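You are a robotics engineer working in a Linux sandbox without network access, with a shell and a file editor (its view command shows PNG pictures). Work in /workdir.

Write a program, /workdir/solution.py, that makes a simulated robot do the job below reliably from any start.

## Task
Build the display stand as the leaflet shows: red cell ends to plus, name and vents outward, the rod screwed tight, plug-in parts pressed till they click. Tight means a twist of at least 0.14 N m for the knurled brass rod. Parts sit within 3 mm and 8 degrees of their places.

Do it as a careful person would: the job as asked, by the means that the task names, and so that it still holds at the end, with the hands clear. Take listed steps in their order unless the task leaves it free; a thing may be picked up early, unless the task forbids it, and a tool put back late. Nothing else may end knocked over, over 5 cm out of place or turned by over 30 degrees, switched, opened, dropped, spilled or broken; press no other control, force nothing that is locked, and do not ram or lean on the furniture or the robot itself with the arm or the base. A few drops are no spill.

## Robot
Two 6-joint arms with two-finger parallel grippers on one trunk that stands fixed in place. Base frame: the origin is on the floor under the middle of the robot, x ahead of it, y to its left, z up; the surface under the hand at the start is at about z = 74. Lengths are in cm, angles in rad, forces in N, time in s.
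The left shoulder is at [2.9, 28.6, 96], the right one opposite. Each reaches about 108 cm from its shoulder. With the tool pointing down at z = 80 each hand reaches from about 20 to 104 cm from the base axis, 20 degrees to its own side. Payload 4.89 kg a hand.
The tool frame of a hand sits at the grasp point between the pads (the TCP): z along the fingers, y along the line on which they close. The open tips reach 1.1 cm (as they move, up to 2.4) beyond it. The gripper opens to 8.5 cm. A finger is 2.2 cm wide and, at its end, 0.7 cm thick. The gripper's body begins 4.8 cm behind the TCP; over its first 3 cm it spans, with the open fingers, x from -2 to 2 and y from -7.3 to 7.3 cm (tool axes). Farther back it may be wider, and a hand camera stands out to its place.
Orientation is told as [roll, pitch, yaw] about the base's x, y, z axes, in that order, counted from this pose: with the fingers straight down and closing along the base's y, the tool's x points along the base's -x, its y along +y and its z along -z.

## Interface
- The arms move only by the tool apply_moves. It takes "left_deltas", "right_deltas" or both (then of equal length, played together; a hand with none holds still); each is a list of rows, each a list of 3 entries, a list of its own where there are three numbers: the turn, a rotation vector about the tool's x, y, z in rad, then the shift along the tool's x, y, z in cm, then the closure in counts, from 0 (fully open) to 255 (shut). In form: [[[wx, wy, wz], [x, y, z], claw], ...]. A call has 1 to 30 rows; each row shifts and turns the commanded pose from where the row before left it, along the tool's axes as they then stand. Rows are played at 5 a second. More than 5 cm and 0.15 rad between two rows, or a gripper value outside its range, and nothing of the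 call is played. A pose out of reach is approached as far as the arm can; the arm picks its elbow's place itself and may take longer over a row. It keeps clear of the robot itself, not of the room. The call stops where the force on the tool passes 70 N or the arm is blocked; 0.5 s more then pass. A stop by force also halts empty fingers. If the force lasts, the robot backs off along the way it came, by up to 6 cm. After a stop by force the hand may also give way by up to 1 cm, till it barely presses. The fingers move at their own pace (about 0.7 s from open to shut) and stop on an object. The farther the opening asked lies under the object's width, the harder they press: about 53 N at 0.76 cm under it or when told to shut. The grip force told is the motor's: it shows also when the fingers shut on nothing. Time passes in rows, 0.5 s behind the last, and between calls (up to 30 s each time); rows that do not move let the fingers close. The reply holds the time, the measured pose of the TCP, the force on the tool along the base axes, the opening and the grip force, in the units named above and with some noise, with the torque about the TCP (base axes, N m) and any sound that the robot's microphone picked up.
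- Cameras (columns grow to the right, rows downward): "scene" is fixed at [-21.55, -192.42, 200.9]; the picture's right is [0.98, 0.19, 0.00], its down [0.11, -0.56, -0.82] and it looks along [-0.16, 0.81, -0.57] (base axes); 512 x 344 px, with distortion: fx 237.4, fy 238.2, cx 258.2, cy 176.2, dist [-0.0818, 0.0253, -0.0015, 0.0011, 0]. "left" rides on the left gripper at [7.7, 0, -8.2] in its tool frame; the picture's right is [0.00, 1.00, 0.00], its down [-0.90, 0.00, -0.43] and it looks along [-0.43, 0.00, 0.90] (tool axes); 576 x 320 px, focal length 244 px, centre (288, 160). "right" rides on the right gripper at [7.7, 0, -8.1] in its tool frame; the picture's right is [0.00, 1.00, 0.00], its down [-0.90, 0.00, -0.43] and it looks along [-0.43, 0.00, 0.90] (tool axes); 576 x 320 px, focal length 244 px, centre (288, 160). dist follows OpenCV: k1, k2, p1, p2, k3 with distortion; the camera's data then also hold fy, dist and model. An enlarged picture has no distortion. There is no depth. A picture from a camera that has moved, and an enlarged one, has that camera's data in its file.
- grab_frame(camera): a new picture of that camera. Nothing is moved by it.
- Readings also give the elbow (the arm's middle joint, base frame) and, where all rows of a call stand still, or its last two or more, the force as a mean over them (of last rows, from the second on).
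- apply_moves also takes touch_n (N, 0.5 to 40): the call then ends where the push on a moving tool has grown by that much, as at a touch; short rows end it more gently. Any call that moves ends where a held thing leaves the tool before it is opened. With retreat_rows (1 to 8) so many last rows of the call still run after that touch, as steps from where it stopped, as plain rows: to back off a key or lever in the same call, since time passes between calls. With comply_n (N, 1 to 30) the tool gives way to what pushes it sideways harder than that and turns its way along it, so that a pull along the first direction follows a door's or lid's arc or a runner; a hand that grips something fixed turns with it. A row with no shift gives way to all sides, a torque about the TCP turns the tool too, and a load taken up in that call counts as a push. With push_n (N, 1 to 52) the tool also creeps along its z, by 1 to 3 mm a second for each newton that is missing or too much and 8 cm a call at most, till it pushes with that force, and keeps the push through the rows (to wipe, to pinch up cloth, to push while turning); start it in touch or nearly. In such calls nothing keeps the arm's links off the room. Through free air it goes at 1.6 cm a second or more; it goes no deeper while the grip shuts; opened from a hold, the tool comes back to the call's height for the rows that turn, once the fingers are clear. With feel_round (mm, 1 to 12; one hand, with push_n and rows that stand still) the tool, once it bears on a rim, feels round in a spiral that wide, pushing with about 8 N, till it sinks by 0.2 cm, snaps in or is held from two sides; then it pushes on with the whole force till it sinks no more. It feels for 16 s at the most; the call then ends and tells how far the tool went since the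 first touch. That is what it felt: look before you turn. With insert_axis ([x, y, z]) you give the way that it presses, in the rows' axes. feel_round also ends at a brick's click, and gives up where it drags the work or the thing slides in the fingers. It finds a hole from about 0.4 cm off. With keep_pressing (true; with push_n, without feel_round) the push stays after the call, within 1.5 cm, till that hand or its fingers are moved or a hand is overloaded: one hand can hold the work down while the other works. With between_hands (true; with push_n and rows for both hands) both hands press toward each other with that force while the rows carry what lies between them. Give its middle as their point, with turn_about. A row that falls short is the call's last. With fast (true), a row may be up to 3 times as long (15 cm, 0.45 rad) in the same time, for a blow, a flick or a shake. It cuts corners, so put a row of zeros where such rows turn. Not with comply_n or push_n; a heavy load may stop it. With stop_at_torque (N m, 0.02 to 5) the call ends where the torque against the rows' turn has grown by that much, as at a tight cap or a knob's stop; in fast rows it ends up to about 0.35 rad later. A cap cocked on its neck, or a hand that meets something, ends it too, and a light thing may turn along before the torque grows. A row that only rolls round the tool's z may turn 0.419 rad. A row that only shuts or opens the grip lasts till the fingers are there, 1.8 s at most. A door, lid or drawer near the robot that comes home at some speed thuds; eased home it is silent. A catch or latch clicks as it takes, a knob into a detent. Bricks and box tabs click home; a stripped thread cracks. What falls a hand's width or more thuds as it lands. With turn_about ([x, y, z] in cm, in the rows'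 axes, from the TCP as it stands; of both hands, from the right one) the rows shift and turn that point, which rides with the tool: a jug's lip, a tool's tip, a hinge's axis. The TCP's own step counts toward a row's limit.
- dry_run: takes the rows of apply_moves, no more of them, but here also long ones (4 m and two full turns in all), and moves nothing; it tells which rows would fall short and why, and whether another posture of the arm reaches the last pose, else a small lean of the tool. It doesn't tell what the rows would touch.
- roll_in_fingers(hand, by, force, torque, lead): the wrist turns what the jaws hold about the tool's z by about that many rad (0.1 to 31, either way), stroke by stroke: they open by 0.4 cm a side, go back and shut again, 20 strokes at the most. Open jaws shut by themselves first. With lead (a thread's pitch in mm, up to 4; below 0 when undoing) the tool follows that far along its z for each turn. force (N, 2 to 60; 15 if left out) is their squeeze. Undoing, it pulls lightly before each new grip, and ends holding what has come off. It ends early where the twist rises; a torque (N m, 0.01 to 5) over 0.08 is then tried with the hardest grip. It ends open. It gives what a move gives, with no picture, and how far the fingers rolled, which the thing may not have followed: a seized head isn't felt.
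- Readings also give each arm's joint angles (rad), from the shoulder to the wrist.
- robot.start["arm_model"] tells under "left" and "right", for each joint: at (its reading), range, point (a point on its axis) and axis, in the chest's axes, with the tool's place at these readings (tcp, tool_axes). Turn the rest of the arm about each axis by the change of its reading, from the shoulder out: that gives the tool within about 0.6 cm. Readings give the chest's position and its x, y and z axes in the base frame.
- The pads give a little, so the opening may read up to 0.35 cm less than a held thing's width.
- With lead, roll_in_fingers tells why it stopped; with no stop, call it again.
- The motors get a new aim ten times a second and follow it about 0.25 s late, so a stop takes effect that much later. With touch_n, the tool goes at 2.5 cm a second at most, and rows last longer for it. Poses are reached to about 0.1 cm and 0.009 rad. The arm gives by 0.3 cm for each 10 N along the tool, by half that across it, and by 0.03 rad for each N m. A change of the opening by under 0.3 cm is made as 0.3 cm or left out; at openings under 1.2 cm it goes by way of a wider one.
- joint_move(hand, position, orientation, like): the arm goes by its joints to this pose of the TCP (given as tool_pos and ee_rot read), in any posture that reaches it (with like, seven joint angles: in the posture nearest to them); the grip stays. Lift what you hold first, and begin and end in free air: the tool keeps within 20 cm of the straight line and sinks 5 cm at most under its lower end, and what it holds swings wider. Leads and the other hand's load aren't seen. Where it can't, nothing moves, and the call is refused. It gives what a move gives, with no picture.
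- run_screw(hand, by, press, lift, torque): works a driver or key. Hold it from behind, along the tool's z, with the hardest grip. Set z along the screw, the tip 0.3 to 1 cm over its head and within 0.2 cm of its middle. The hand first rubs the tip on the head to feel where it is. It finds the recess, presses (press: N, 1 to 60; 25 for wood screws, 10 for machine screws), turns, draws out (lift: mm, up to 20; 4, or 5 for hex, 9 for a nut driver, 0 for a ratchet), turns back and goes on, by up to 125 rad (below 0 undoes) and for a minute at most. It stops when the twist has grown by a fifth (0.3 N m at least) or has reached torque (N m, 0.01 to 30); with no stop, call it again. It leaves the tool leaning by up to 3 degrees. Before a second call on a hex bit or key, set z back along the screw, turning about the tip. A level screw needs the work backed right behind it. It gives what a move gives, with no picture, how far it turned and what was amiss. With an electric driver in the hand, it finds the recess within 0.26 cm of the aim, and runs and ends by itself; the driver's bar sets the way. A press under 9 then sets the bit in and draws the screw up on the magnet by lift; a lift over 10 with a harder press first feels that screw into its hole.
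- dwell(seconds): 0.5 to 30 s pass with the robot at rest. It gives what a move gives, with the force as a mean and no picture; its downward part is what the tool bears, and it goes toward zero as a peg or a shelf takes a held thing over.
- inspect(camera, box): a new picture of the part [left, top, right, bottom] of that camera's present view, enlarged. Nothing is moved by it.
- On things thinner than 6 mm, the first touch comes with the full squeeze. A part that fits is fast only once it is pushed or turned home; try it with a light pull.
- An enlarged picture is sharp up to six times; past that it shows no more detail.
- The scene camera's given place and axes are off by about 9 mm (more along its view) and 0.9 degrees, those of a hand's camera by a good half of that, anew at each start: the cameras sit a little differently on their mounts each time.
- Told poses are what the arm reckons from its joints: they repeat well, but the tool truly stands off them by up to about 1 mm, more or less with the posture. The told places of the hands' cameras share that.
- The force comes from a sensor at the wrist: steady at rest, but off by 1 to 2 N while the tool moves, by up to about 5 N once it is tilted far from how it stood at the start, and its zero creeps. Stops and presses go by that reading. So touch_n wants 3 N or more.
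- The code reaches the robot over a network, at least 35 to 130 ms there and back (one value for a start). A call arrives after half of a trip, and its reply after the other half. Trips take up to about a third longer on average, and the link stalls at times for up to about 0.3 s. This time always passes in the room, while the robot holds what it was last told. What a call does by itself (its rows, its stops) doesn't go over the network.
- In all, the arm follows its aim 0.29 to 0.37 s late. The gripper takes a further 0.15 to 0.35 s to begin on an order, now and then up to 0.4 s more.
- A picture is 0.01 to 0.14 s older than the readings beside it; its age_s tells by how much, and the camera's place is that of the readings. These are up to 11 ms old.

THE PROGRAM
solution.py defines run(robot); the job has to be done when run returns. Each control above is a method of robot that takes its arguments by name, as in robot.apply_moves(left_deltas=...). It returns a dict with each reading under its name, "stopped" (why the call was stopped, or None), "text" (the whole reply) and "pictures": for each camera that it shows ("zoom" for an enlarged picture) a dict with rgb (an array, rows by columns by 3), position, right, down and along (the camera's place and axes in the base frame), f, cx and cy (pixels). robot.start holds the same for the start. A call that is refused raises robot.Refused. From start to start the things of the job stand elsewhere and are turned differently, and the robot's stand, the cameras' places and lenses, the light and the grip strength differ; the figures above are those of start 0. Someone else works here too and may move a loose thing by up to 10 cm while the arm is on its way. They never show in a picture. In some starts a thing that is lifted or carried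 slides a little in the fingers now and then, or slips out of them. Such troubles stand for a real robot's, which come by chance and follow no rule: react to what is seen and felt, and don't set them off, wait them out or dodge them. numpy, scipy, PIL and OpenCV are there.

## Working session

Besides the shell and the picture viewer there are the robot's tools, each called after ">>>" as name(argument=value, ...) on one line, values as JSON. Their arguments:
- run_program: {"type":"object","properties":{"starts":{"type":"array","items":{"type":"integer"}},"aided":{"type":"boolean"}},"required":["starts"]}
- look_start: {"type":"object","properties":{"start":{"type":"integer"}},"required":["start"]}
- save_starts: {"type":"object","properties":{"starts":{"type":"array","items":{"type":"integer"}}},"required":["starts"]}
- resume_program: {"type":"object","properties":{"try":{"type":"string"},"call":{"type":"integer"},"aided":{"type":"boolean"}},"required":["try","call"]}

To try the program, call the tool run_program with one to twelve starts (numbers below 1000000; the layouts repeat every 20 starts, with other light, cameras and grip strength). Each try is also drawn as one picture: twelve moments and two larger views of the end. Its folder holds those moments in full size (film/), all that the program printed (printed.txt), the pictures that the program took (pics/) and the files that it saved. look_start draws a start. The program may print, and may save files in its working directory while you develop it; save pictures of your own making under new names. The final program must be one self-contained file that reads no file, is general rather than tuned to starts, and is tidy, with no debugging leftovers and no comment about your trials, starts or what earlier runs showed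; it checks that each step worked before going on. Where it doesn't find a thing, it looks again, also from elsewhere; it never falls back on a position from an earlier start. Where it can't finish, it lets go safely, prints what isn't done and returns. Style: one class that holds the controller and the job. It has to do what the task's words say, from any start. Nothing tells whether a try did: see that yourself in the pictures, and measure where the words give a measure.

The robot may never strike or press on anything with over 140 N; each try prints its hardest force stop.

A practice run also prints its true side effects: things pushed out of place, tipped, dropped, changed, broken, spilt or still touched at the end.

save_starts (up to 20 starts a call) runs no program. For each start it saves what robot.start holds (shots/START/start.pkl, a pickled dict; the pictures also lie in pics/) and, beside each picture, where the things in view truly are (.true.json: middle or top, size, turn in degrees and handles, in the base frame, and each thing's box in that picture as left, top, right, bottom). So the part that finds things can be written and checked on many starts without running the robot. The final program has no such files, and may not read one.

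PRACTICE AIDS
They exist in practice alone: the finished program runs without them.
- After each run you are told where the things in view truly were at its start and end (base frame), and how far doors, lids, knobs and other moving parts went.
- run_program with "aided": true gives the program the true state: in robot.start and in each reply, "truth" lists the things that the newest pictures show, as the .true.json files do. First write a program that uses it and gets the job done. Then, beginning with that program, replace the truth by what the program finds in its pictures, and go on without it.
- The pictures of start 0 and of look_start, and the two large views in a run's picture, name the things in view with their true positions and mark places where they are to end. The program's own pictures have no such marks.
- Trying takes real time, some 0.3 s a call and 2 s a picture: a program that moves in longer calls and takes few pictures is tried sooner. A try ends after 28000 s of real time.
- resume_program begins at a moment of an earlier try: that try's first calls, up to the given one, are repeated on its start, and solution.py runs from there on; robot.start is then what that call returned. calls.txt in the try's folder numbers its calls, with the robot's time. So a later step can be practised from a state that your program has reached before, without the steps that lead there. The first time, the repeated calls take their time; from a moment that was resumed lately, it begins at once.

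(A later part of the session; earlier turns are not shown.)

View /workdir/runs/002_start1/pics/000_left.png

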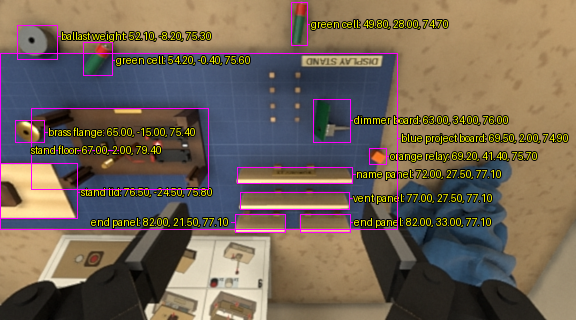

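```bash
cd /workdir; cat > tab.py <<'E'
import json,glob,collections
T=collections.defaultdict(list)
for s in range(20):
    seen={}
    for c in ['left','right','scene']:
        for t in json.load(open(f'shots/{s}/pics/000_{c}.true.json'))['things']:
            seen[(t['name'],tuple(t['centre']))]=t
    for (n,c),t in seen.items():
        T[n].append((s,t))
for n,l in T.items():
    print('==',n)
    for s,t in l:
        print(s,t['centre'],t['size'],t['yaw'],t['tilt'],t['foot_top_z'],{k:v for k,v in t.items() if k not in('name','centre','size','yaw','tilt','foot_top_z','box')} or '')
E
python3 tab.py
```

```text
== ballast weight
0 [60.6, -4.8, 75.7] [4.0, 4.0, 1.6] -97.0 0 [74.9, 76.5] 
1 [52.1, -8.2, 75.3] [4.0, 4.0, 1.6] 123.0 17 [73.7, 76.9] 
2 [45.6, -5.3, 74.8] [4.0, 4.0, 1.6] 47.0 0 [74.0, 75.6] 
3 [48.6, -6.2, 75.7] [4.0, 4.0, 1.6] 73.0 0 [74.9, 76.5] 
4 [52.3, -1.7, 75.7] [4.0, 4.0, 1.6] 105.0 0 [74.9, 76.5] 
5 [54.4, 16.8, 75.7] [4.0, 4.0, 1.6] 31.0 0 [74.9, 76.5] 
6 [60.8, -6.9, 75.7] [4.0, 4.0, 1.6] -70.0 0 [74.9, 76.5] 
8 [54.3, -6.6, 74.8] [4.0, 4.0, 1.6] 114.0 0 [74.0, 75.6] 
9 [71.9, 7.3, 75.7] [4.0, 4.0, 1.6] 20.0 0 [74.9, 76.5] 
10 [56.7, 2.5, 75.7] [4.0, 4.0, 1.6] -72.0 0 [74.9, 76.5] 
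11 [51.4, -10.8, 75.7] [4.0, 4.0, 1.6] 37.0 0 [74.9, 76.5] 
12 [61.1, 12.4, 75.7] [4.0, 4.0, 1.6] -173.0 0 [74.9, 76.5] 
13 [50.0, 21.4, 75.7] [4.0, 4.0, 1.6] 173.0 0 [74.9, 76.5] 
14 [60.0, 13.3, 75.7] [4.0, 4.0, 1.6] -66.0 0 [74.9, 76.5] 
15 [58.9, 8.5, 75.7] [4.0, 4.0, 1.6] -44.0 0 [74.9, 76.5] 
16 [65.2, 15.7, 75.7] [4.0, 4.0, 1.6] 35.0 0 [74.9, 76.5] 
18 [48.7, 17.5, 75.7] [4.0, 4.0, 1.6] -102.0 0 [74.9, 76.5] 
19 [66.7, -1.0, 75.7] [4.0, 4.0, 1.6] -45.0 0 [74.9, 76.5] 
== name panel
0 [77.0, 22.5, 77.1] [18.2, 0.6, 4.4] -90.0 0 [74.9, 79.3] 
1 [72.0, 27.5, 77.1] [18.2, 0.6, 4.4] -90.0 0 [74.9, 79.3] 
2 [72.0, 22.5, 77.1] [18.2, 0.6, 4.4] -90.0 0 [74.9, 79.3] 
3 [67.0, 22.5, 77.1] [18.2, 0.6, 4.4] -90.0 0 [74.9, 79.3] 
4 [67.0, 17.5, 77.1] [18.2, 0.6, 4.4] -90.0 0 [74.9, 79.3] 
5 [67.0, 27.5, 77.1] [18.2, 0.6, 4.4] -90.0 0 [74.9, 79.3] 
6 [77.0, 27.5, 77.1] [18.2, 0.6, 4.4] -90.0 0 [74.9, 79.3] 
7 [62.0, 32.5, 77.1] [18.2, 0.6, 4.4] -90.0 0 [74.9, 79.3] 
8 [77.0, 22.5, 77.1] [18.2, 0.6, 4.4] -90.0 0 [74.9, 79.3] 
9 [82.0, 17.5, 77.1] [18.2, 0.6, 4.4] -90.0 0 [74.9, 79.3] 
10 [72.0, 22.5, 77.1] [18.2, 0.6, 4.4] -90.0 0 [74.9, 79.3] 
11 [67.0, 17.5, 77.1] [18.2, 0.6, 4.4] -90.0 0 [74.9, 79.3] 
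12 [77.0, 22.5, 77.1] [18.2, 0.6, 4.4] -90.0 0 [74.9, 79.3] 
13 [67.0, 27.5, 77.1] [18.2, 0.6, 4.4] -90.0 0 [74.9, 79.3] 
14 [72.0, 22.5, 77.1] [18.2, 0.6, 4.4] -90.0 0 [74.9, 79.3] 
15 [67.0, 17.5, 77.1] [18.2, 0.6, 4.4] -90.0 0 [74.9, 79.3] 
16 [82.0, 22.5, 77.1] [18.2, 0.6, 4.4] -90.0 0 [74.9, 79.3] 
17 [67.0, 17.5, 77.1] [18.2, 0.6, 4.4] -90.0 0 [74.9, 79.3] 
18 [62.0, 27.5, 77.1] [18.2, 0.6, 4.4] -90.0 0 [74.9, 79.3] 
19 [82.0, 12.5, 77.1] [18.2, 0.6, 4.4] -90.0 0 [74.9, 79.3] 
== vent panel
0 [82.0, 22.5, 77.1] [18.2, 0.6, 4.4] -90.0 0 [74.9, 79.3] 
1 [77.0, 27.5, 77.1] [18.2, 0.6, 4.4] -90.0 0 [74.9, 79.3] 
2 [77.0, 22.5, 77.1] [18.2, 0.6, 4.4] -90.0 0 [74.9, 79.3] 
3 [72.0, 22.5, 77.1] [18.2, 0.6, 4.4] -90.0 0 [74.9, 79.3] 
4 [72.0, 17.5, 77.1] [18.2, 0.6, 4.4] -90.0 0 [74.9, 79.3] 
5 [72.0, 27.5, 77.1] [18.2, 0.6, 4.4] -90.0 0 [74.9, 79.3] 
6 [82.0, 27.5, 77.1] [18.2, 0.6, 4.4] -90.0 0 [74.9, 79.3] 
7 [67.0, 32.5, 77.1] [18.2, 0.6, 4.4] -90.0 0 [74.9, 79.3] 
8 [82.0, 22.5, 77.1] [18.2, 0.6, 4.4] -90.0 0 [74.9, 79.3] 
9 [87.0, 17.5, 77.1] [18.2, 0.6, 4.4] -90.0 0 [74.9, 79.3] 
10 [77.0, 22.5, 77.1] [18.2, 0.6, 4.4] -90.0 0 [74.9, 79.3] 
11 [72.0, 17.5, 77.1] [18.2, 0.6, 4.4] -90.0 0 [74.9, 79.3] 
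12 [82.0, 22.5, 77.1] [18.2, 0.6, 4.4] -90.0 0 [74.9, 79.3] 
13 [72.0, 27.5, 77.1] [18.2, 0.6, 4.4] -90.0 0 [74.9, 79.3] 
14 [77.0, 22.5, 77.1] [18.2, 0.6, 4.4] -90.0 0 [74.9, 79.3] 
15 [72.0, 17.5, 77.1] [18.2, 0.6, 4.4] -90.0 0 [74.9, 79.3] 
16 [87.0, 22.5, 77.1] [18.2, 0.6, 4.4] -90.0 0 [74.9, 79.3] 
17 [72.0, 17.5, 77.1] [18.2, 0.6, 4.4] -90.0 0 [74.9, 79.3] 
18 [67.0, 27.5, 77.1] [18.2, 0.6, 4.4] -90.0 0 [74.9, 79.3] 
19 [87.0, 12.5, 77.1] [18.2, 0.6, 4.4] -90.0 0 [74.9, 79.3] 
== end panel
0 [87.0, 28.0, 77.1] [8.7, 0.6, 4.4] -90.0 0 [74.9, 79.3] 
0 [87.0, 16.5, 77.1] [8.7, 0.6, 4.4] -90.0 0 [74.9, 79.3] 
1 [82.0, 33.0, 77.1] [8.7, 0.6, 4.4] -90.0 0 [74.9, 79.3] 
1 [82.0, 21.5, 77.1] [8.7, 0.6, 4.4] -90.0 0 [74.9, 79.3] 
2 [82.0, 28.0, 77.1] [8.7, 0.6, 4.4] -90.0 0 [74.9, 79.3] 
2 [82.0, 16.5, 77.1] [8.7, 0.6, 4.4] -90.0 0 [74.9, 79.3] 
3 [77.0, 28.0, 77.1] [8.7, 0.6, 4.4] -90.0 0 [74.9, 79.3] 
3 [77.0, 16.5, 77.1] [8.7, 0.6, 4.4] -90.0 0 [74.9, 79.3] 
4 [77.0, 23.0, 77.1] [8.7, 0.6, 4.4] -90.0 0 [74.9, 79.3] 
4 [77.0, 11.5, 77.1] [8.7, 0.6, 4.4] -90.0 0 [74.9, 79.3] 
5 [77.0, 33.0, 77.1] [8.7, 0.6, 4.4] -90.0 0 [74.9, 79.3] 
5 [77.0, 21.5, 77.1] [8.7, 0.6, 4.4] -90.0 0 [74.9, 79.3] 
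6 [87.0, 33.0, 77.1] [8.7, 0.6, 4.4] -90.0 0 [74.9, 79.3] 
6 [87.0, 21.5, 77.1] [8.7, 0.6, 4.4] -90.0 0 [74.9, 79.3] 
7 [72.0, 38.0, 77.1] [8.7, 0.6, 4.4] -90.0 0 [74.9, 79.3] 
7 [72.0, 26.5, 77.1] [8.7, 0.6, 4.4] -90.0 0 [74.9, 79.3] 
8 [87.0, 28.0, 77.1] [8.7, 0.6, 4.4] -90.0 0 [74.9, 79.3] 
8 [87.0, 16.5, 77.1] [8.7, 0.6, 4.4] -90.0 0 [74.9, 79.3] 
9 [92.0, 23.0, 77.1] [8.7, 0.6, 4.4] -90.0 0 [74.9, 79.3] 
9 [92.0, 11.5, 77.1] [8.7, 0.6, 4.4] -90.0 0 [74.9, 79.3] 
10 [82.0, 28.0, 77.1] [8.7, 0.6, 4.4] -90.0 0 [74.9, 79.3] 
10 [82.0, 16.5, 77.1] [8.7, 0.6, 4.4] -90.0 0 [74.9, 79.3] 
11 [77.0, 23.0, 77.1] [8.7, 0.6, 4.4] -90.0 0 [74.9, 79.3] 
11 [77.0, 11.5, 77.1] [8.7, 0.6, 4.4] -90.0 0 [74.9, 79.3] 
12 [87.0, 28.0, 77.1] [8.7, 0.6, 4.4] -90.0 0 [74.9, 79.3] 
12 [87.0, 16.5, 77.1] [8.7, 0.6, 4.4] -90.0 0 [74.9, 79.3] 
13 [77.0, 33.0, 77.1] [8.7, 0.6, 4.4] -90.0 0 [74.9, 79.3] 
13 [77.0, 21.5, 77.1] [8.7, 0.6, 4.4] -90.0 0 [74.9, 79.3] 
14 [82.0, 28.0, 77.1] [8.7, 0.6, 4.4] -90.0 0 [74.9, 79.3] 
14 [82.0, 16.5, 77.1] [8.7, 0.6, 4.4] -90.0 0 [74.9, 79.3] 
15 [77.0, 23.0, 77.1] [8.7, 0.6, 4.4] -90.0 0 [74.9, 79.3] 
15 [77.0, 11.5, 77.1] [8.7, 0.6, 4.4] -90.0 0 [74.9, 79.3] 
16 [92.0, 28.0, 77.1] [8.7, 0.6, 4.4] -90.0 0 [74.9, 79.3] 
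16 [92.0, 16.5, 77.1] [8.7, 0.6, 4.4] -90.0 0 [74.9, 79.3] 
17 [77.0, 23.0, 77.1] [8.7, 0.6, 4.4] -90.0 0 [74.9, 79.3] 
17 [77.0, 11.5, 77.1] [8.7, 0.6, 4.4] -90.0 0 [74.9, 79.3] 
18 [72.0, 33.0, 77.1] [8.7, 0.6, 4.4] -90.0 0 [74.9, 79.3] 
18 [72.0, 21.5, 77.1] [8.7, 0.6, 4.4] -90.0 0 [74.9, 79.3] 
19 [92.0, 18.0, 77.1] [8.7, 0.6, 4.4] -90.0 0 [74.9, 79.3] 
19 [92.0, 6.5, 77.1] [8.7, 0.6, 4.4] -90.0 0 [74.9, 79.3] 
== stand lid
0 [83.1, -34.2, 75.8] [21.0, 11.4, 1.8] -110.0 0 [74.9, 76.7] 
1 [76.5, -24.5, 75.8] [21.0, 11.4, 1.8] -90.0 0 [74.9, 76.7] 
2 [76.5, -29.5, 75.8] [21.0, 11.4, 1.8] -90.0 0 [74.9, 76.7] 
3 [71.5, -29.5, 75.8] [21.0, 11.4, 1.8] -90.0 0 [74.9, 76.7] 
4 [76.6, -42.1, 75.8] [21.0, 11.4, 1.8] 157.0 0 [74.9, 76.7] 
5 [73.1, -31.0, 75.8] [21.0, 11.4, 1.8] 77.0 0 [74.9, 76.7] 
6 [81.5, -24.5, 75.8] [21.0, 11.4, 1.8] -90.0 0 [74.9, 76.7] 
7 [66.5, -19.5, 75.8] [21.0, 11.4, 1.8] -90.0 0 [74.9, 76.7] 
8 [83.2, -29.7, 75.8] [21.0, 11.4, 1.8] -90.0 0 [74.9, 76.7] 
9 [91.0, -39.1, 75.8] [21.0, 11.4, 1.8] -12.0 0 [74.9, 76.7] 
10 [76.5, -29.5, 75.8] [21.0, 11.4, 1.8] -90.0 0 [74.9, 76.7] 
11 [72.3, -44.3, 75.8] [21.0, 11.4, 1.8] 89.0 0 [74.9, 76.7] 
12 [81.5, -29.5, 75.8] [21.0, 11.4, 1.8] -90.0 0 [74.9, 76.7] 
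13 [71.5, -24.5, 75.8] [21.0, 11.4, 1.8] -90.0 0 [74.9, 76.7] 
14 [77.4, -34.5, 75.8] [21.0, 11.4, 1.8] -85.0 0 [74.9, 76.7] 
15 [71.5, -34.5, 75.8] [21.0, 11.4, 1.8] -90.0 0 [74.9, 76.7] 
16 [84.6, -41.1, 75.8] [21.0, 11.4, 1.8] 158.0 0 [74.9, 76.7] 
17 [71.5, -34.5, 75.8] [21.0, 11.4, 1.8] -90.0 0 [74.9, 76.7] 
18 [65.8, -26.5, 75.8] [21.0, 11.4, 1.8] 93.0 0 [74.9, 76.7] 
19 [87.8, -45.8, 75.8] [21.0, 11.4, 1.8] 5.0 0 [74.9, 76.7] 
== brass flange
0 [70.0, -20.0, 75.4] [3.4, 3.4, 1.1] -90.0 0 [74.9, 76.0] 
1 [65.0, -15.0, 75.4] [3.4, 3.4, 1.1] -90.0 0 [74.9, 76.0] 
2 [65.0, -20.0, 75.4] [3.4, 3.4, 1.1] -90.0 0 [74.9, 76.0] 
3 [60.0, -20.0, 75.4] [3.4, 3.4, 1.1] -90.0 0 [74.9, 76.0] 
4 [60.0, -25.0, 75.4] [3.4, 3.4, 1.1] -90.0 0 [74.9, 76.0] 
5 [60.0, -15.0, 75.4] [3.4, 3.4, 1.1] -90.0 0 [74.9, 76.0] 
6 [70.0, -15.0, 75.4] [3.4, 3.4, 1.1] -90.0 0 [74.9, 76.0] 
7 [55.0, -10.0, 75.4] [3.4, 3.4, 1.1] -90.0 0 [74.9, 76.0] 
8 [70.0, -20.0, 75.4] [3.4, 3.4, 1.1] -90.0 0 [74.9, 76.0] 
9 [75.0, -25.0, 75.4] [3.4, 3.4, 1.1] -90.0 0 [74.9, 76.0] 
10 [65.0, -20.0, 75.4] [3.4, 3.4, 1.1] -90.0 0 [74.9, 76.0] 
11 [60.0, -25.0, 75.4] [3.4, 3.4, 1.1] -90.0 0 [74.9, 76.0] 
12 [70.0, -20.0, 75.4] [3.4, 3.4, 1.1] -90.0 0 [74.9, 76.0] 
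13 [60.0, -15.0, 75.4] [3.4, 3.4, 1.1] -90.0 0 [74.9, 76.0] 
14 [65.0, -20.0, 75.4] [3.4, 3.4, 1.1] -90.0 0 [74.9, 76.0] 
15 [60.0, -25.0, 75.4] [3.4, 3.4, 1.1] -90.0 0 [74.9, 76.0] 
16 [75.0, -20.0, 75.4] [3.4, 3.4, 1.1] -90.0 0 [74.9, 76.0] 
17 [60.0, -25.0, 75.4] [3.4, 3.4, 1.1] -90.0 0 [74.9, 76.0] 
18 [55.0, -15.0, 75.4] [3.4, 3.4, 1.1] -90.0 0 [74.9, 76.0] 
19 [75.0, -30.0, 75.4] [3.4, 3.4, 1.1] -90.0 0 [74.9, 76.0] 
== green cell
0 [62.2, 11.8, 75.6] [5.0, 1.4, 1.4] 53.0 11 [74.8, 76.4] 
0 [66.9, 21.0, 75.6] [5.0, 1.4, 1.4] -90.0 5 [74.8, 76.4] 
1 [54.2, -0.4, 75.6] [5.0, 1.4, 1.4] 133.0 11 [74.8, 76.4] 
1 [49.8, 28.0, 74.7] [5.0, 1.4, 1.4] 171.0 0 [74.0, 75.4] 
2 [63.6, 15.5, 75.6] [5.0, 1.4, 1.4] 43.0 0 [74.9, 76.3] 
2 [47.0, 20.5, 74.7] [5.0, 1.4, 1.4] -26.0 0 [74.0, 75.4] 
3 [41.9, 20.5, 74.7] [5.0, 1.4, 1.4] -170.0 0 [74.0, 75.4] 
3 [57.5, 15.3, 75.6] [5.0, 1.4, 1.4] -132.0 0 [74.9, 76.3] 
5 [38.2, 21.4, 74.7] [5.0, 1.4, 1.4] -125.0 0 [74.0, 75.4] 
5 [56.9, 26.0, 75.6] [5.0, 1.4, 1.4] -90.0 5 [74.8, 76.4] 
6 [69.3, 17.4, 75.6] [5.0, 1.4, 1.4] 6.0 0 [74.9, 76.3] 
6 [47.7, 21.1, 74.7] [5.0, 1.4, 1.4] 17.0 0 [74.0, 75.4] 
7 [46.2, 10.9, 75.6] [5.0, 1.4, 1.4] -147.0 11 [74.8, 76.4] 
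7 [51.9, 31.0, 75.6] [5.0, 1.4, 1.4] -90.0 5 [74.8, 76.4] 
8 [55.5, 16.1, 74.7] [5.0, 1.4, 1.4] 162.0 124 [73.7, 75.7] 
8 [69.3, 12.6, 75.6] [5.0, 1.4, 1.4] 138.0 11 [74.8, 76.4] 
9 [64.8, 14.3, 75.6] [5.0, 1.4, 1.4] -88.0 11 [74.8, 76.4] 
9 [58.5, 17.1, 74.7] [5.0, 1.4, 1.4] 144.0 0 [74.0, 75.4] 
10 [55.8, 13.9, 75.6] [5.0, 1.4, 1.4] -116.0 0 [74.9, 76.3] 
10 [61.3, 14.6, 75.6] [5.0, 1.4, 1.4] 75.0 0 [74.9, 76.3] 
11 [51.0, 3.0, 75.6] [5.0, 1.4, 1.4] 116.0 0 [74.9, 76.3] 
12 [61.9, 3.1, 75.6] [5.0, 1.4, 1.4] 163.0 11 [74.8, 76.4] 
12 [67.4, 13.6, 75.6] [5.0, 1.4, 1.4] -174.0 11 [74.8, 76.4] 
13 [52.4, 5.2, 75.6] [5.0, 1.4, 1.4] -122.0 11 [74.8, 76.4] 
13 [52.1, 13.8, 75.6] [5.0, 1.4, 1.4] 1.0 11 [74.8, 76.4] 
14 [54.0, 21.2, 75.6] [5.0, 1.4, 1.4] 26.0 11 [74.8, 76.4] 
14 [42.1, 22.0, 74.7] [5.0, 1.4, 1.4] 51.0 0 [74.0, 75.4] 
15 [44.3, 16.4, 74.7] [5.0, 1.4, 1.4] -106.0 0 [74.0, 75.4] 
15 [51.0, 8.5, 75.6] [5.0, 1.4, 1.4] 15.0 0 [74.9, 76.3] 
16 [67.2, 3.6, 75.6] [5.0, 1.4, 1.4] 125.0 0 [74.9, 76.3] 
16 [68.1, 10.5, 75.6] [5.0, 1.4, 1.4] -168.0 0 [74.9, 76.3] 
17 [53.6, 9.8, 75.6] [5.0, 1.4, 1.4] -179.0 0 [74.9, 76.3] 
19 [63.5, 8.5, 75.6] [5.0, 1.4, 1.4] -177.0 11 [74.8, 76.4] 
19 [71.9, 11.0, 75.6] [5.0, 1.4, 1.4] -90.0 5 [74.8, 76.4] 
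== dimmer board
0 [56.2, 22.3, 75.5] [5.6, 4.0, 5.4] -68.0 118 [72.4, 78.5] 
1 [63.0, 34.0, 76.0] [5.6, 4.0, 5.4] 175.0 108 [73.2, 78.7] 
2 [63.8, 28.5, 76.0] [5.6, 4.0, 5.4] 38.0 108 [73.2, 78.7] 
3 [44.8, 32.5, 75.1] [5.6, 4.0, 5.4] -81.0 108 [72.3, 77.8] 
5 [51.6, 34.2, 76.0] [5.6, 4.0, 5.4] -176.0 108 [73.2, 78.7] 
6 [61.1, 35.6, 76.0] [5.6, 4.0, 5.4] -166.0 108 [73.2, 78.7] 
8 [55.7, 32.0, 75.5] [5.6, 4.0, 5.4] -22.0 111 [72.1, 78.9] 
9 [63.0, 27.5, 75.6] [5.6, 4.0, 5.4] 84.0 98 [73.2, 78.0] 
10 [49.0, 26.4, 75.1] [5.6, 4.0, 5.4] -173.0 108 [72.3, 77.8] 
11 [44.7, 22.2, 75.1] [5.6, 4.0, 5.4] 49.0 108 [72.3, 77.8] 
12 [52.9, 29.7, 75.1] [5.6, 4.0, 5.4] -60.0 108 [72.3, 77.8] 
13 [45.1, 36.4, 75.5] [5.6, 4.0, 5.4] -60.0 111 [72.1, 78.9] 
14 [53.9, 31.0, 75.9] [5.6, 4.0, 5.4] 105.0 93 [73.7, 78.0] 
15 [52.9, 20.7, 76.0] [5.6, 4.0, 5.4] -19.0 108 [73.2, 78.7] 
16 [50.2, 12.1, 75.1] [5.6, 4.0, 5.4] 112.0 108 [72.3, 77.8] 
19 [46.4, 10.3, 75.1] [5.6, 4.0, 5.4] -46.0 108 [72.3, 77.8] 
== orange relay
0 [89.9, 34.7, 75.7] [1.9, 1.5, 1.6] -15.0 0 [74.9, 76.5] 
1 [69.2, 41.4, 75.7] [1.9, 1.5, 1.6] 62.0 0 [74.9, 76.5] 
2 [75.3, 34.3, 75.7] [1.9, 1.5, 1.6] -129.0 0 [74.9, 76.5] 
3 [65.5, 39.3, 74.7] [1.9, 1.5, 1.6] -7.0 90 [74.0, 75.5] 
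4 [61.0, 25.5, 75.7] [1.9, 1.5, 1.6] -90.0 0 [74.9, 76.5] 
5 [71.7, 40.5, 75.7] [1.9, 1.5, 1.6] 142.0 0 [74.9, 76.5] 
6 [75.9, 40.7, 75.7] [1.9, 1.5, 1.6] 77.0 0 [74.9, 76.5] 
7 [63.0, 48.9, 74.7] [1.9, 1.5, 1.6] -174.0 90 [74.0, 75.5] 
9 [93.2, 30.7, 75.7] [1.9, 1.5, 1.6] 130.0 0 [74.9, 76.5] 
10 [73.6, 34.7, 75.7] [1.9, 1.5, 1.6] -147.0 0 [74.9, 76.5] 
11 [70.1, 33.8, 74.7] [1.9, 1.5, 1.6] -160.0 90 [74.0, 75.5] 
12 [75.8, 36.0, 75.7] [1.9, 1.5, 1.6] -10.0 0 [74.9, 76.5] 
13 [65.9, 39.3, 75.7] [1.9, 1.5, 1.6] -36.0 0 [74.9, 76.5] 
14 [72.6, 35.2, 75.7] [1.9, 1.5, 1.6] -133.0 0 [74.9, 76.5] 
15 [63.9, 27.8, 75.7] [1.9, 1.5, 1.6] -178.0 0 [74.9, 76.5] 
16 [79.2, 27.4, 75.7] [1.9, 1.5, 1.6] 89.0 0 [74.9, 76.5] 
17 [64.5, 37.4, 74.8] [1.9, 1.5, 1.6] 165.0 0 [74.0, 75.6] 
18 [63.5, 40.4, 75.7] [1.9, 1.5, 1.6] -72.0 0 [74.9, 76.5] 
19 [94.0, 26.9, 75.7] [1.9, 1.5, 1.6] -31.0 0 [74.9, 76.5] 
== knurled brass rod
0 [68.8, -38.8, 75.8] [2.6, 2.6, 9.8] 4.0 96 [73.8, 77.8] 
1 [65.3, -26.5, 75.8] [2.6, 2.6, 9.8] 8.0 96 [73.9, 77.8] 
2 [65.0, -27.0, 79.8] [2.6, 2.6, 9.8] -90.0 0 [74.9, 84.7] 
3 [60.0, -27.0, 79.8] [2.6, 2.6, 9.8] -90.0 0 [74.9, 84.7] 
4 [55.6, -47.2, 75.5] [2.6, 2.6, 9.8] -85.0 88 [74.0, 76.9] 
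5 [56.9, -36.0, 75.8] [2.6, 2.6, 9.8] 156.0 96 [74.1, 77.6] 
6 [72.5, -33.8, 75.8] [2.6, 2.6, 9.8] -111.0 96 [74.1, 77.6] 
7 [56.9, -16.1, 75.8] [2.6, 2.6, 9.8] 12.0 96 [73.8, 77.8] 
8 [70.6, -28.3, 75.8] [2.6, 2.6, 9.8] -150.0 96 [73.9, 77.8] 
9 [75.0, -37.3, 75.8] [2.6, 2.6, 9.8] 3.0 96 [73.8, 77.8] 
10 [67.8, -34.0, 76.1] [2.6, 2.6, 9.8] -41.0 91 [74.7, 77.5] 
11 [62.5, -34.5, 75.8] [2.6, 2.6, 9.8] -43.0 96 [74.1, 77.6] 
12 [66.5, -50.8, 75.0] [2.6, 2.6, 9.8] -31.0 96 [73.1, 76.8] 
13 [60.9, -38.9, 75.4] [2.6, 2.6, 9.8] -116.0 103 [72.8, 78.0] 
14 [67.3, -43.0, 75.4] [2.6, 2.6, 9.8] -104.0 88 [74.0, 76.9] 
15 [61.9, -38.7, 75.8] [2.6, 2.6, 9.8] -114.0 96 [74.1, 77.6] 
16 [84.3, -21.2, 75.8] [2.6, 2.6, 9.8] -140.0 96 [74.1, 77.6] 
17 [80.3, -36.4, 75.4] [2.6, 2.6, 9.8] -28.0 88 [73.7, 77.1] 
18 [56.0, -37.1, 75.6] [2.6, 2.6, 9.8] -162.0 100 [73.3, 77.9] 
19 [73.1, -53.6, 75.4] [2.6, 2.6, 9.8] -146.0 103 [72.8, 78.0] 
== padded rod head
0 [71.2, -31.8, 75.8] [2.4, 2.4, 1.8] -154.0 0 [74.9, 76.6] 
1 [65.3, -33.8, 75.8] [2.4, 2.4, 1.8] 105.0 0 [74.9, 76.6] 
2 [66.7, -38.8, 75.8] [2.4, 2.4, 1.8] -113.0 0 [74.9, 76.6] 
3 [62.9, -35.8, 75.8] [2.4, 2.4, 1.8] 101.0 0 [74.9, 76.6] 
4 [65.0, -22.2, 75.8] [2.4, 2.4, 1.8] 93.0 0 [74.9, 76.6] 
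5 [62.7, -33.7, 75.8] [2.4, 2.4, 1.8] 94.0 0 [74.9, 76.6] 
6 [71.6, -23.0, 75.8] [2.4, 2.4, 1.8] -115.0 0 [74.9, 76.6] 
7 [55.6, -27.3, 75.8] [2.4, 2.4, 1.8] 171.0 0 [74.9, 76.6] 
8 [71.0, -39.7, 75.8] [2.4, 2.4, 1.8] 23.0 0 [74.9, 76.6] 
10 [61.5, -37.2, 75.8] [2.4, 2.4, 1.8] -161.0 0 [74.9, 76.6] 
11 [61.1, -39.2, 75.8] [2.4, 2.4, 1.8] -63.0 0 [74.9, 76.6] 
12 [71.2, -35.7, 75.8] [2.4, 2.4, 1.8] 178.0 0 [74.9, 76.6] 
13 [61.6, -30.7, 75.8] [2.4, 2.4, 1.8] 77.0 0 [74.9, 76.6] 
14 [65.9, -25.6, 75.8] [2.4, 2.4, 1.8] 97.0 0 [74.9, 76.6] 
15 [62.1, -43.1, 75.8] [2.4, 2.4, 1.8] -169.0 0 [74.9, 76.6] 
16 [95.1, -25.6, 75.8] [2.4, 2.4, 1.8] 20.0 0 [74.9, 76.6] 
17 [57.3, -45.2, 75.8] [2.4, 2.4, 1.8] 78.0 0 [74.9, 76.6] 
18 [51.9, -35.9, 75.8] [2.4, 2.4, 1.8] 51.0 0 [74.9, 76.6] 
19 [74.3, -40.0, 75.8] [2.4, 2.4, 1.8] 84.0 0 [74.9, 76.6] 
== dimmer knob
0 [63.1, -23.5, 75.7] [2.4, 2.4, 1.6] 113.0 0 [74.9, 76.5] 
1 [55.6, -19.9, 75.7] [2.4, 2.4, 1.6] 89.0 0 [74.9, 76.5] 
2 [45.5, -19.3, 74.8] [2.4, 2.4, 1.6] 123.0 0 [74.0, 75.6] 
3 [49.5, -32.8, 75.7] [2.4, 2.4, 1.6] 41.0 0 [74.9, 76.5] 
5 [51.6, -27.9, 75.7] [2.4, 2.4, 1.6] 92.0 0 [74.9, 76.5] 
7 [46.3, -6.9, 75.7] [2.4, 2.4, 1.6] 107.0 0 [74.9, 76.5] 
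8 [46.2, -30.3, 74.8] [2.4, 2.4, 1.6] -17.0 0 [74.0, 75.6] 
9 [62.8, -32.0, 75.3] [2.4, 2.4, 1.6] 9.0 36 [73.9, 76.8] 
10 [42.3, -25.2, 74.8] [2.4, 2.4, 1.6] -161.0 0 [74.0, 75.6] 
11 [49.7, -36.9, 75.7] [2.4, 2.4, 1.6] -166.0 0 [74.9, 76.5] 
12 [54.3, -29.2, 74.8] [2.4, 2.4, 1.6] 92.0 0 [74.0, 75.6] 
13 [51.2, -23.4, 75.7] [2.4, 2.4, 1.6] -123.0 0 [74.9, 76.5] 
14 [46.8, -16.6, 74.8] [2.4, 2.4, 1.6] -5.0 0 [74.0, 75.6] 
15 [47.6, -39.8, 75.3] [2.4, 2.4, 1.6] -90.0 29 [74.0, 76.6] 
16 [65.8, -31.2, 75.7] [2.4, 2.4, 1.6] 114.0 0 [74.9, 76.5] 
18 [44.1, -23.7, 75.7] [2.4, 2.4, 1.6] 17.0 0 [74.9, 76.5] 
19 [66.2, -42.9, 75.7] [2.4, 2.4, 1.6] 96.0 0 [74.9, 76.5] 
== stand floor
0 [72.0, -3.0, 79.4] [21.0, 11.4, 9.0] -90.0 0 [74.9, 83.9] 
1 [67.0, 2.0, 79.4] [21.0, 11.4, 9.0] -90.0 0 [74.9, 83.9] 
2 [67.0, -3.0, 79.4] [21.0, 11.4, 9.0] -90.0 0 [74.9, 83.9] 
3 [62.0, -3.0, 79.4] [21.0, 11.4, 9.0] -90.0 0 [74.9, 83.9] 
4 [62.0, -8.0, 79.4] [21.0, 11.4, 9.0] -90.0 0 [74.9, 83.9] 
5 [62.0, 2.0, 79.4] [21.0, 11.4, 9.0] -90.0 0 [74.9, 83.9] 
6 [72.0, 2.0, 79.4] [21.0, 11.4, 9.0] -90.0 0 [74.9, 83.9] 
7 [57.0, 7.0, 79.4] [21.0, 11.4, 9.0] -90.0 0 [74.9, 83.9] 
8 [72.0, -3.0, 79.4] [21.0, 11.4, 9.0] -90.0 0 [74.9, 83.9] 
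9 [77.0, -8.0, 79.4] [21.0, 11.4, 9.0] -90.0 0 [74.9, 83.9] 
10 [67.0, -3.0, 79.4] [21.0, 11.4, 9.0] -90.0 0 [74.9, 83.9] 
11 [62.0, -8.0, 79.4] [21.0, 11.4, 9.0] -90.0 0 [74.9, 83.9] 
12 [72.0, -3.0, 79.4] [21.0, 11.4, 9.0] -90.0 0 [74.9, 83.9] 
13 [62.0, 2.0, 79.4] [21.0, 11.4, 9.0] -90.0 0 [74.9, 83.9] 
14 [67.0, -3.0, 79.4] [21.0, 11.4, 9.0] -90.0 0 [74.9, 83.9] 
15 [62.0, -8.0, 79.4] [21.0, 11.4, 9.0] -90.0 0 [74.9, 83.9] 
16 [77.0, -3.0, 79.4] [21.0, 11.4, 9.0] -90.0 0 [74.9, 83.9] 
17 [62.0, -8.0, 79.4] [21.0, 11.4, 9.0] -90.0 0 [74.9, 83.9] 
18 [57.0, 2.0, 79.4] [21.0, 11.4, 9.0] -90.0 0 [74.9, 83.9] 
19 [77.0, -13.0, 79.4] [21.0, 11.4, 9.0] -90.0 0 [74.9, 83.9] 
== blue project board
1 [69.5, 2.0, 74.9] [80.0, 32.0, 1.9] -90.0 0 [74.0, 75.9] 
2 [69.5, -3.0, 74.9] [80.0, 32.0, 1.9] -90.0 0 [74.0, 75.9] 
3 [64.5, -3.0, 74.9] [80.0, 32.0, 1.9] -90.0 0 [74.0, 75.9] 
4 [64.5, -8.0, 74.9] [80.0, 32.0, 1.9] -90.0 0 [74.0, 75.9] 
5 [64.5, 2.0, 74.9] [80.0, 32.0, 1.9] -90.0 0 [74.0, 75.9] 
6 [74.5, 2.0, 74.9] [80.0, 32.0, 1.9] -90.0 0 [74.0, 75.9] 
7 [59.5, 7.0, 74.9] [80.0, 32.0, 1.9] -90.0 0 [74.0, 75.9] 
8 [74.5, -3.0, 74.9] [80.0, 32.0, 1.9] -90.0 0 [74.0, 75.9] 
9 [79.5, -8.0, 74.9] [80.0, 32.0, 1.9] -90.0 0 [74.0, 75.9] 
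10 [69.5, -3.0, 74.9] [80.0, 32.0, 1.9] -90.0 0 [74.0, 75.9] 
11 [64.5, -8.0, 74.9] [80.0, 32.0, 1.9] -90.0 0 [74.0, 75.9] 
13 [64.5, 2.0, 74.9] [80.0, 32.0, 1.9] -90.0 0 [74.0, 75.9] 
14 [69.5, -3.0, 74.9] [80.0, 32.0, 1.9] -90.0 0 [74.0, 75.9] 
15 [64.5, -8.0, 74.9] [80.0, 32.0, 1.9] -90.0 0 [74.0, 75.9] 
16 [79.5, -3.0, 74.9] [80.0, 32.0, 1.9] -90.0 0 [74.0, 75.9] 
17 [64.5, -8.0, 74.9] [80.0, 32.0, 1.9] -90.0 0 [74.0, 75.9] 
18 [59.5, 2.0, 74.9] [80.0, 32.0, 1.9] -90.0 0 [74.0, 75.9] 
19 [79.5, -13.0, 74.9] [80.0, 32.0, 1.9] -90.0 0 [74.0, 75.9] 
== blue t-shirtTraceback (most recent call last):
  File "/workdir/tab.py", line 13, in <module>
    print(s,t['centre'],t['size'],t['yaw'],t['tilt'],t['foot_top_z'],{k:v for k,v in t.items() if k not in('name','centre','size','yaw','tilt','foot_top_z','box')} or '')
                        ~^^^^^^^^
KeyError: 'size'
```

```bash
cd /workdir; python3 - <<'E'
import json
for s in range(20):
    seen={}
    for c in ['left','right','scene']:
        for t in json.load(open(f'shots/{s}/pics/000_{c}.true.json'))['things']:
            if t['name'] not in ('ballast weight','name panel','vent panel','end panel','stand lid','brass flange','green cell','dimmer board','orange relay','knurled brass rod','padded rod head','dimmer knob','stand floor','blue project board'):
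                seen[t['name']]=t
    print(s,list(seen.values()))
E
cat > solution.py <<'E'
import numpy as np, time
from scipy.spatial.transform import Rotation as Rot
from PIL import Image
R0=np.diag([-1.,1,-1])
def pose(r,h):
    return np.array(r[h+'_tool_pos'],float), Rot.from_euler('xyz',r[h+'_ee_rot']).as_matrix()@R0
def run(robot):
    st={'r':robot.start}
    def go(h,p,R,claw=0):
        p0,Ra=pose(st['r'],h)
        w=Rot.from_matrix(Ra.T@R).as_rotvec()
        n=int(max(np.ceil(np.linalg.norm(p-p0)/4),np.ceil(np.linalg.norm(w)/0.13),1))
        rows=[];Rc=Ra
        for i in range(n):
            rows.append([list(w/n),list(Rc.T@(p-p0)/n),claw])
            Rc=Rc@Rot.from_rotvec(w/n).as_matrix()
        t=time.time()
        r=robot.apply_moves(**{h+'_deltas':rows})
        print('move',time.time()-t,p,r['text'],list(r['pictures']), r.keys())
        st['r']=r
        return r
    def ori(roll,pitch,yaw): return Rot.from_euler('xyz',[roll,pitch,yaw]).as_matrix()@R0
    go('right',np.array([50,-45,110.]),ori(0,0,0))
    r=go('left',np.array([85,0,105.]),ori(0,-0.6,0))
    t=time.time()
    r=robot.grab_frame(camera='left'); print(time.time()-t, r['text'])
    t=time.time()
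    r=robot.inspect(camera='left',box=[144,40,432,200]); print(time.time()-t, r['text'],{k:(v.shape if k=='rgb' else v) for k,v in r['pictures']['zoom'].items()})
    r=robot.inspect(camera='scene',box=[380,140,480,240]); print(time.time()-t, r['text'],{k:(v.shape if k=='rgb' else v) for k,v in r['pictures']['zoom'].items()})
E
```

```text
0 []
1 []
2 []
3 []
4 [{'name': 'blue t-shirt', 'centre': [79.7, 47.4, 78.4], 'corners': [[65.0, 53.8, 74.7], [69.7, 38.9, 74.2], [87.3, 41.0, 80.1], [86.8, 56.4, 74.3]], 'top_z': 88.4, 'own_corners': [[78.9, 56.7, 74.3], [81.6, 46.3, 74.2], [66.9, 55.4, 75.2], [85.7, 54.2, 74.1]], 'lies_open': 0.12, 'neck': [76.6, 36.3, 74.5], 'box': [357, 158, 377, 171]}, {'name': 'stand leaflet', 'centre': [93.0, -5.9, 87.3], 'size': [42.0, 19.3, 26.5], 'yaw': -90.0, 'tilt': 0, 'foot_top_z': [74.0, 100.5], 'box': [387, 154, 433, 189]}]
5 []
6 []
7 [{'name': 'blue t-shirt', 'centre': [74.8, 62.3, 78.4], 'corners': [[60.0, 68.8, 74.7], [64.7, 53.9, 74.2], [82.3, 56.0, 80.1], [81.9, 71.3, 74.3]], 'top_z': 88.4, 'own_corners': [[74.0, 71.7, 74.3], [76.6, 61.3, 74.2], [61.9, 70.4, 75.2], [80.7, 69.2, 74.1]], 'lies_open': 0.12, 'neck': [71.6, 51.3, 74.5], 'box': [368, 96, 388, 114]}, {'name': 'stand leaflet', 'centre': [88.0, 7.0, 87.3], 'size': [42.0, 19.3, 26.5], 'yaw': -90.0, 'tilt': 0, 'foot_top_z': [74.0, 100.5], 'box': [405, 101, 463, 148]}]
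8 []
9 [{'name': 'blue t-shirt', 'centre': [94.8, 47.3, 78.4], 'corners': [[80.0, 53.8, 74.7], [84.7, 38.9, 74.2], [102.3, 41.0, 80.1], [101.9, 56.3, 74.3]], 'top_z': 88.4, 'own_corners': [[94.0, 56.7, 74.3], [96.6, 46.3, 74.2], [81.9, 55.4, 75.2], [100.7, 54.2, 74.1]], 'lies_open': 0.12, 'neck': [91.6, 36.3, 74.5], 'box': [387, 140, 412, 158]}]
10 []
11 [{'name': 'blue t-shirt', 'centre': [79.7, 47.4, 78.4], 'corners': [[65.0, 53.8, 74.7], [69.7, 38.9, 74.2], [87.3, 41.0, 80.1], [86.8, 56.4, 74.3]], 'top_z': 88.4, 'own_corners': [[78.9, 56.7, 74.3], [81.6, 46.3, 74.2], [66.9, 55.4, 75.2], [85.7, 54.2, 74.1]], 'lies_open': 0.12, 'neck': [76.6, 36.3, 74.5], 'box': [392, 142, 420, 156]}]
12 [{'name': 'blue t-shirt', 'centre': [89.8, 52.3, 78.4], 'corners': [[75.0, 58.8, 74.7], [79.7, 43.9, 74.2], [97.3, 46.0, 80.1], [96.9, 61.3, 74.3]], 'top_z': 88.4, 'own_corners': [[89.0, 61.7, 74.3], [91.6, 51.3, 74.2], [76.9, 60.4, 75.2], [95.7, 59.2, 74.1]], 'lies_open': 0.12, 'neck': [86.6, 41.3, 74.5], 'box': [379, 126, 405, 144]}]
13 []
14 []
15 []
16 []
17 [{'name': 'blue t-shirt', 'centre': [79.7, 47.4, 78.4], 'corners': [[65.0, 53.8, 74.7], [69.7, 38.9, 74.2], [87.3, 41.0, 80.1], [86.8, 56.4, 74.3]], 'top_z': 88.4, 'own_corners': [[78.9, 56.7, 74.3], [81.6, 46.3, 74.2], [66.9, 55.4, 75.2], [85.7, 54.2, 74.1]], 'lies_open': 0.12, 'neck': [76.6, 36.3, 74.5], 'box': [383, 152, 410, 168]}, {'name': 'stand leaflet', 'centre': [93.0, -8.0, 87.3], 'size': [42.0, 19.3, 26.5], 'yaw': -90.0, 'tilt': 0, 'foot_top_z': [74.0, 100.5], 'box': [412, 158, 463, 208]}]
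18 [{'name': 'blue t-shirt', 'centre': [74.8, 57.3, 78.4], 'corners': [[60.0, 63.8, 74.7], [64.7, 48.9, 74.2], [82.3, 51.0, 80.1], [81.9, 66.3, 74.3]], 'top_z': 88.4, 'own_corners': [[74.0, 66.7, 74.3], [76.6, 56.3, 74.2], [61.9, 65.4, 75.2], [80.7, 64.2, 74.1]], 'lies_open': 0.12, 'neck': [71.6, 46.3, 74.5], 'box': [396, 149, 421, 162]}, {'name': 'stand leaflet', 'centre': [88.0, 2.0, 87.3], 'size': [42.0, 19.3, 26.5], 'yaw': -90.0, 'tilt': 0, 'foot_top_z': [74.0, 100.5], 'box': [423, 156, 476, 214]}]
19 []
```

>>> run_program(starts=[0], aided=true)

```text
start 0: the program ran to its end; ended at 5 s after 5 calls; force stops 0; side effects: none; picture: runs/003_start0/film.png
truly, at the start (base frame, cm): ballast weight middle [60.6, -4.8, 75.7], turned -97.0 degrees; name panel middle [77.0, 22.5, 77.1], turned -90.0 degrees; vent panel middle [82.0, 22.5, 77.1], turned -90.0 degrees; end panel middle [87.0, 28.0, 77.1], turned -90.0 degrees; end panel middle [87.0, 16.5, 77.1], turned -90.0 degrees; stand lid middle [83.1, -34.2, 75.8], turned -110.0 degrees; brass flange middle [70.0, -20.0, 75.4], turned -90.0 degrees; green cell middle [62.2, 11.8, 75.6], turned 53.0 degrees; green cell middle [66.9, 21.0, 75.6], turned -90.0 degrees; dimmer board middle [56.2, 22.3, 75.5], turned -68.0 degrees; orange relay middle [89.9, 34.7, 75.7], turned -15.0 degrees; knurled brass rod middle [68.8, -38.8, 75.8], turned 4.0 degrees; padded rod head middle [71.2, -31.8, 75.8], turned -154.0 degrees; dimmer knob middle [63.1, -23.5, 75.7], turned 113.0 degrees; stand floor middle [72.0, -3.0, 79.4], turned -90.0 degrees
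truly, at the end (base frame, cm): ballast weight middle [60.6, -4.8, 75.7], turned -97.0 degrees; name panel middle [77.0, 22.5, 77.1], turned -90.0 degrees; vent panel middle [82.0, 22.5, 77.1], turned -90.0 degrees; end panel middle [87.0, 16.5, 77.1], turned -90.0 degrees; stand lid middle [83.1, -34.2, 75.8], turned -110.0 degrees; brass flange middle [70.0, -20.0, 75.4], turned -90.0 degrees; green cell middle [62.2, 11.8, 75.6], turned 53.0 degrees; green cell middle [66.9, 21.0, 75.6], turned -90.0 degrees; dimmer board middle [56.2, 22.3, 75.5], turned -68.0 degrees; orange relay middle [89.9, 34.7, 75.7], turned -15.0 degrees; knurled brass rod middle [68.8, -38.8, 75.8], turned 4.0 degrees; padded rod head middle [71.2, -31.8, 75.8], turned -154.0 degrees; dimmer knob middle [63.1, -23.5, 75.7], turned 113.0 degrees; stand leaflet middle [103.0, -3.0, 87.3], turned -90.0 degrees; stand floor middle [72.0, -3.0, 79.4], turned -90.0 degrees; blue project board middle [74.5, -3.0, 74.9], turned -90.0 degrees
ow a turn about the tool's z of: [3.316, -2.618]
chest position: [0.01, -0.0, 96.01]
chest axes: [[1.0, -0.0001, 0.0], [0.0001, 1.0, 0.0], [0.0, 0.0, 1.0]] [] dict_keys(['stopped', 'text', 'time', 'left_tool_pos', 'left_ee_rot', 'left_force', 'left_wrist_torque', 'left_width', 'left_gripper_force', 'left_joint angles', 'left_elbow', 'right_tool_pos', 'right_ee_rot', 'right_force', 'right_wrist_torque', 'right_width', 'right_gripper_force', 'right_joint angles', 'right_elbow', "right joints allow a turn about the tool's z of", 'chest position', 'chest axes', 'truth', 'pictures'])
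move 1.6324617862701416 [ 85.   0. 105.] time: 4.6
left_tool_pos: [85.02, -0.03, 105.06]
left_ee_rot: [0.002, -0.598, -0.002]
left_force: [0.8, 1.3, -0.2]
left_wrist_torque: [-0.15, 0.07, -0.13]
left_width: 8.53
left_gripper_force: 0.0
left_joint angles: [0.398, 0.768, 0.0, 0.977, 2.306, 1.791, 0.333]
left_elbow: [32.9, 29.91, 126.6]
right_tool_pos: [49.95, -44.99, 110.01]
right_ee_rot: [0.0, 0.0, 0.0]
right_force: [0.6, -0.1, -0.6]
right_wrist_torque: [0.01, 0.11, -0.01]
right_width: 8.53
right_gripper_force: 0.1
right_joint angles: [-0.377, -0.166, 0.0, 1.833, 1.667, 1.571, -0.377]
right_elbow: [-0.31, -38.82, 137.9]
left joints allow a turn about the tool's z of: [3.316, -2.618]
chest position: [-0.0, -0.0, 96.01]
chest axes: [[1.0, -0.0001, 0.0001], [0.0001, 1.0, 0.0], [-0.0001, 0.0, 1.0]] [] dict_keys(['stopped', 'text', 'time', 'left_tool_pos', 'left_ee_rot', 'left_force', 'left_wrist_torque', 'left_width', 'left_gripper_force', 'left_joint angles', 'left_elbow', 'right_tool_pos', 'right_ee_rot', 'right_force', 'right_wrist_torque', 'right_width', 'right_gripper_force', 'right_joint angles', 'right_elbow', "left joints allow a turn about the tool's z of", 'chest position', 'chest axes', 'truth', 'pictures'])
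0.4036221504211426 taken
0.29402732849121094 2.00 times; it has an f, cx and cy of its own {'position': array([ 7.4030e+01, -4.0000e-02,  1.0723e+02]), 'right': array([0.0019, 1.    , 0.001 ]), 'down': array([ 0.5033, -0.0019,  0.8641]), 'along': array([ 0.8641, -0.0011, -0.5033]), 'f': 488.2, 'cx': 288.0, 'cy': 240.0, 'age_s': 0.086, 'rgb': (320, 576, 3)}
0.7274529933929443 3.27 times; it has an f, cx and cy of its own {'position': array([ -21.55, -192.42,  200.9 ]), 'right': array([0.9819, 0.1894, 0.    ]), 'down': array([ 0.1075, -0.5571, -0.8234]), 'along': array([-0.156 ,  0.8085, -0.5674]), 'f': 777.0, 'cx': -331.8, 'cy': 123.5, 'age_s': 0.07, 'rgb': (346, 512, 3)}
```

```bash
cd /workdir; ls -R runs/003_start0; cat runs/003_start0/calls.txt; head -50 runs/003_start0/printed.txt
```

```text
runs/003_start0:
calls.txt
film
film.png
pics
printed.txt
solution.py

runs/003_start0/film:
00_0s.png
01_0s.png
02_0s.png
03_0s.png
04_0s.png
05_0s.png
06_5s.png
07_5s.png
08_5s.png
09_5s.png
10_5s.png
11_5s.png

runs/003_start0/pics:
000_left.json
000_left.png
000_right.json
000_right.png
000_scene.json
000_scene.png
003_left.json
003_left.png
004_zoom.json
004_zoom.png
005_zoom.json
005_zoom.png
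1 1.9 s apply_moves
2 4.6 s apply_moves
3 4.6 s grab_frame
4 4.7 s inspect
5 4.8 s inspect
move 1.0801126956939697 [ 50. -45. 110.] time: 1.9
left_tool_pos: [53.31, 17.35, 109.09]
left_ee_rot: [0.0, 0.0, 0.0]
left_force: [0.2, 0.1, 0.0]
left_wrist_torque: [-0.01, 0.03, -0.01]
left_width: 8.53
left_gripper_force: 0.0
left_joint angles: [0.227, 0.065, 0.0, 1.637, 1.703, 1.571, 0.225]
left_elbow: [8.5, 40.7, 138.41]
right_tool_pos: [49.95, -45.04, 110.02]
right_ee_rot: [0.004, 0.0, 0.0]
right_force: [0.4, 0.1, -0.4]
right_wrist_torque: [-0.02, 0.07, 0.0]
right_width: 8.53
right_gripper_force: 0.0
right_joint angles: [-0.38, -0.168, 0.0, 1.833, 1.665, 1.567, -0.38]
right_elbow: [-0.29, -38.7, 137.88]
right joints allow a turn about the tool's z of: [3.316, -2.618]
chest position: [0.01, -0.0, 96.01]
chest axes: [[1.0, -0.0001, 0.0], [0.0001, 1.0, 0.0], [0.0, 0.0, 1.0]] [] dict_keys(['stopped', 'text', 'time', 'left_tool_pos', 'left_ee_rot', 'left_force', 'left_wrist_torque', 'left_width', 'left_gripper_force', 'left_joint angles', 'left_elbow', 'right_tool_pos', 'right_ee_rot', 'right_force', 'right_wrist_torque', 'right_width', 'right_gripper_force', 'right_joint angles', 'right_elbow', "right joints allow a turn about the tool's z of", 'chest position', 'chest axes', 'truth', 'pictures'])
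move 1.6324617862701416 [ 85.   0. 105.] time: 4.6
left_tool_pos: [85.02, -0.03, 105.06]
left_ee_rot: [0.002, -0.598, -0.002]
left_force: [0.8, 1.3, -0.2]
left_wrist_torque: [-0.15, 0.07, -0.13]
left_width: 8.53
left_gripper_force: 0.0
left_joint angles: [0.398, 0.768, 0.0, 0.977, 2.306, 1.791, 0.333]
left_elbow: [32.9, 29.91, 126.6]
right_tool_pos: [49.95, -44.99, 110.01]
right_ee_rot: [0.0, 0.0, 0.0]
right_force: [0.6, -0.1, -0.6]
right_wrist_torque: [0.01, 0.11, -0.01]
right_width: 8.53
right_gripper_force: 0.1
right_joint angles: [-0.377, -0.166, 0.0, 1.833, 1.667, 1.571, -0.377]
right_elbow: [-0.31, -38.82, 137.9]
left joints allow a turn about the tool's z of: [3.316, -2.618]
chest position: [-0.0, -0.0, 96.01]
chest axes: [[1.0, -0.0001, 0.0001], [0.0001, 1.0, 0.0], [-0.0001, 0.0, 1.0]] [] dict_keys(['stopped', 'text', 'time', 'left_tool_pos', 'left_ee_rot', 'left_force', 'left_wrist_torque', 'left_width', 'left_gripper_force', 'left_joint angles', 'left_elbow', 'right_tool_pos', 'right_ee_rot', 'right_force', 'right_wrist_torque', 'right_width', 'right_gripper_force', 'right_joint angles', 'right_elbow', "left joints allow a turn about the tool's z of", 'chest position', 'chest axes', 'truth', 'pictures'])
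0.4036221504211426 taken
0.29402732849121094 2.00 times; it has an f, cx and cy of its own {'position': array([ 7.4030e+01, -4.0000e-02,  1.0723e+02]), 'right': array([0.0019, 1.    , 0.001 ]), 'down': array([ 0.5033, -0.0019,  0.8641]), 'along': array([ 0.8641, -0.0011, -0.5033]), 'f': 488.2, 'cx': 288.0, 'cy': 240.0, 'age_s': 0.086, 'rgb': (320, 576, 3)}
0.7274529933929443 3.27 times; it has an f, cx and cy of its own {'position': array([ -21.55, -192.42,  200.9 ]), 'right': array([0.9819, 0.1894, 0.    ]), 'down': array([ 0.1075, -0.5571, -0.8234]), 'along': array([-0.156 ,  0.8085, -0.5674]), 'f': 777.0, 'cx': -331.8, 'cy': 123.5, 'age_s': 0.07, 'rgb': (346, 512, 3)}
```

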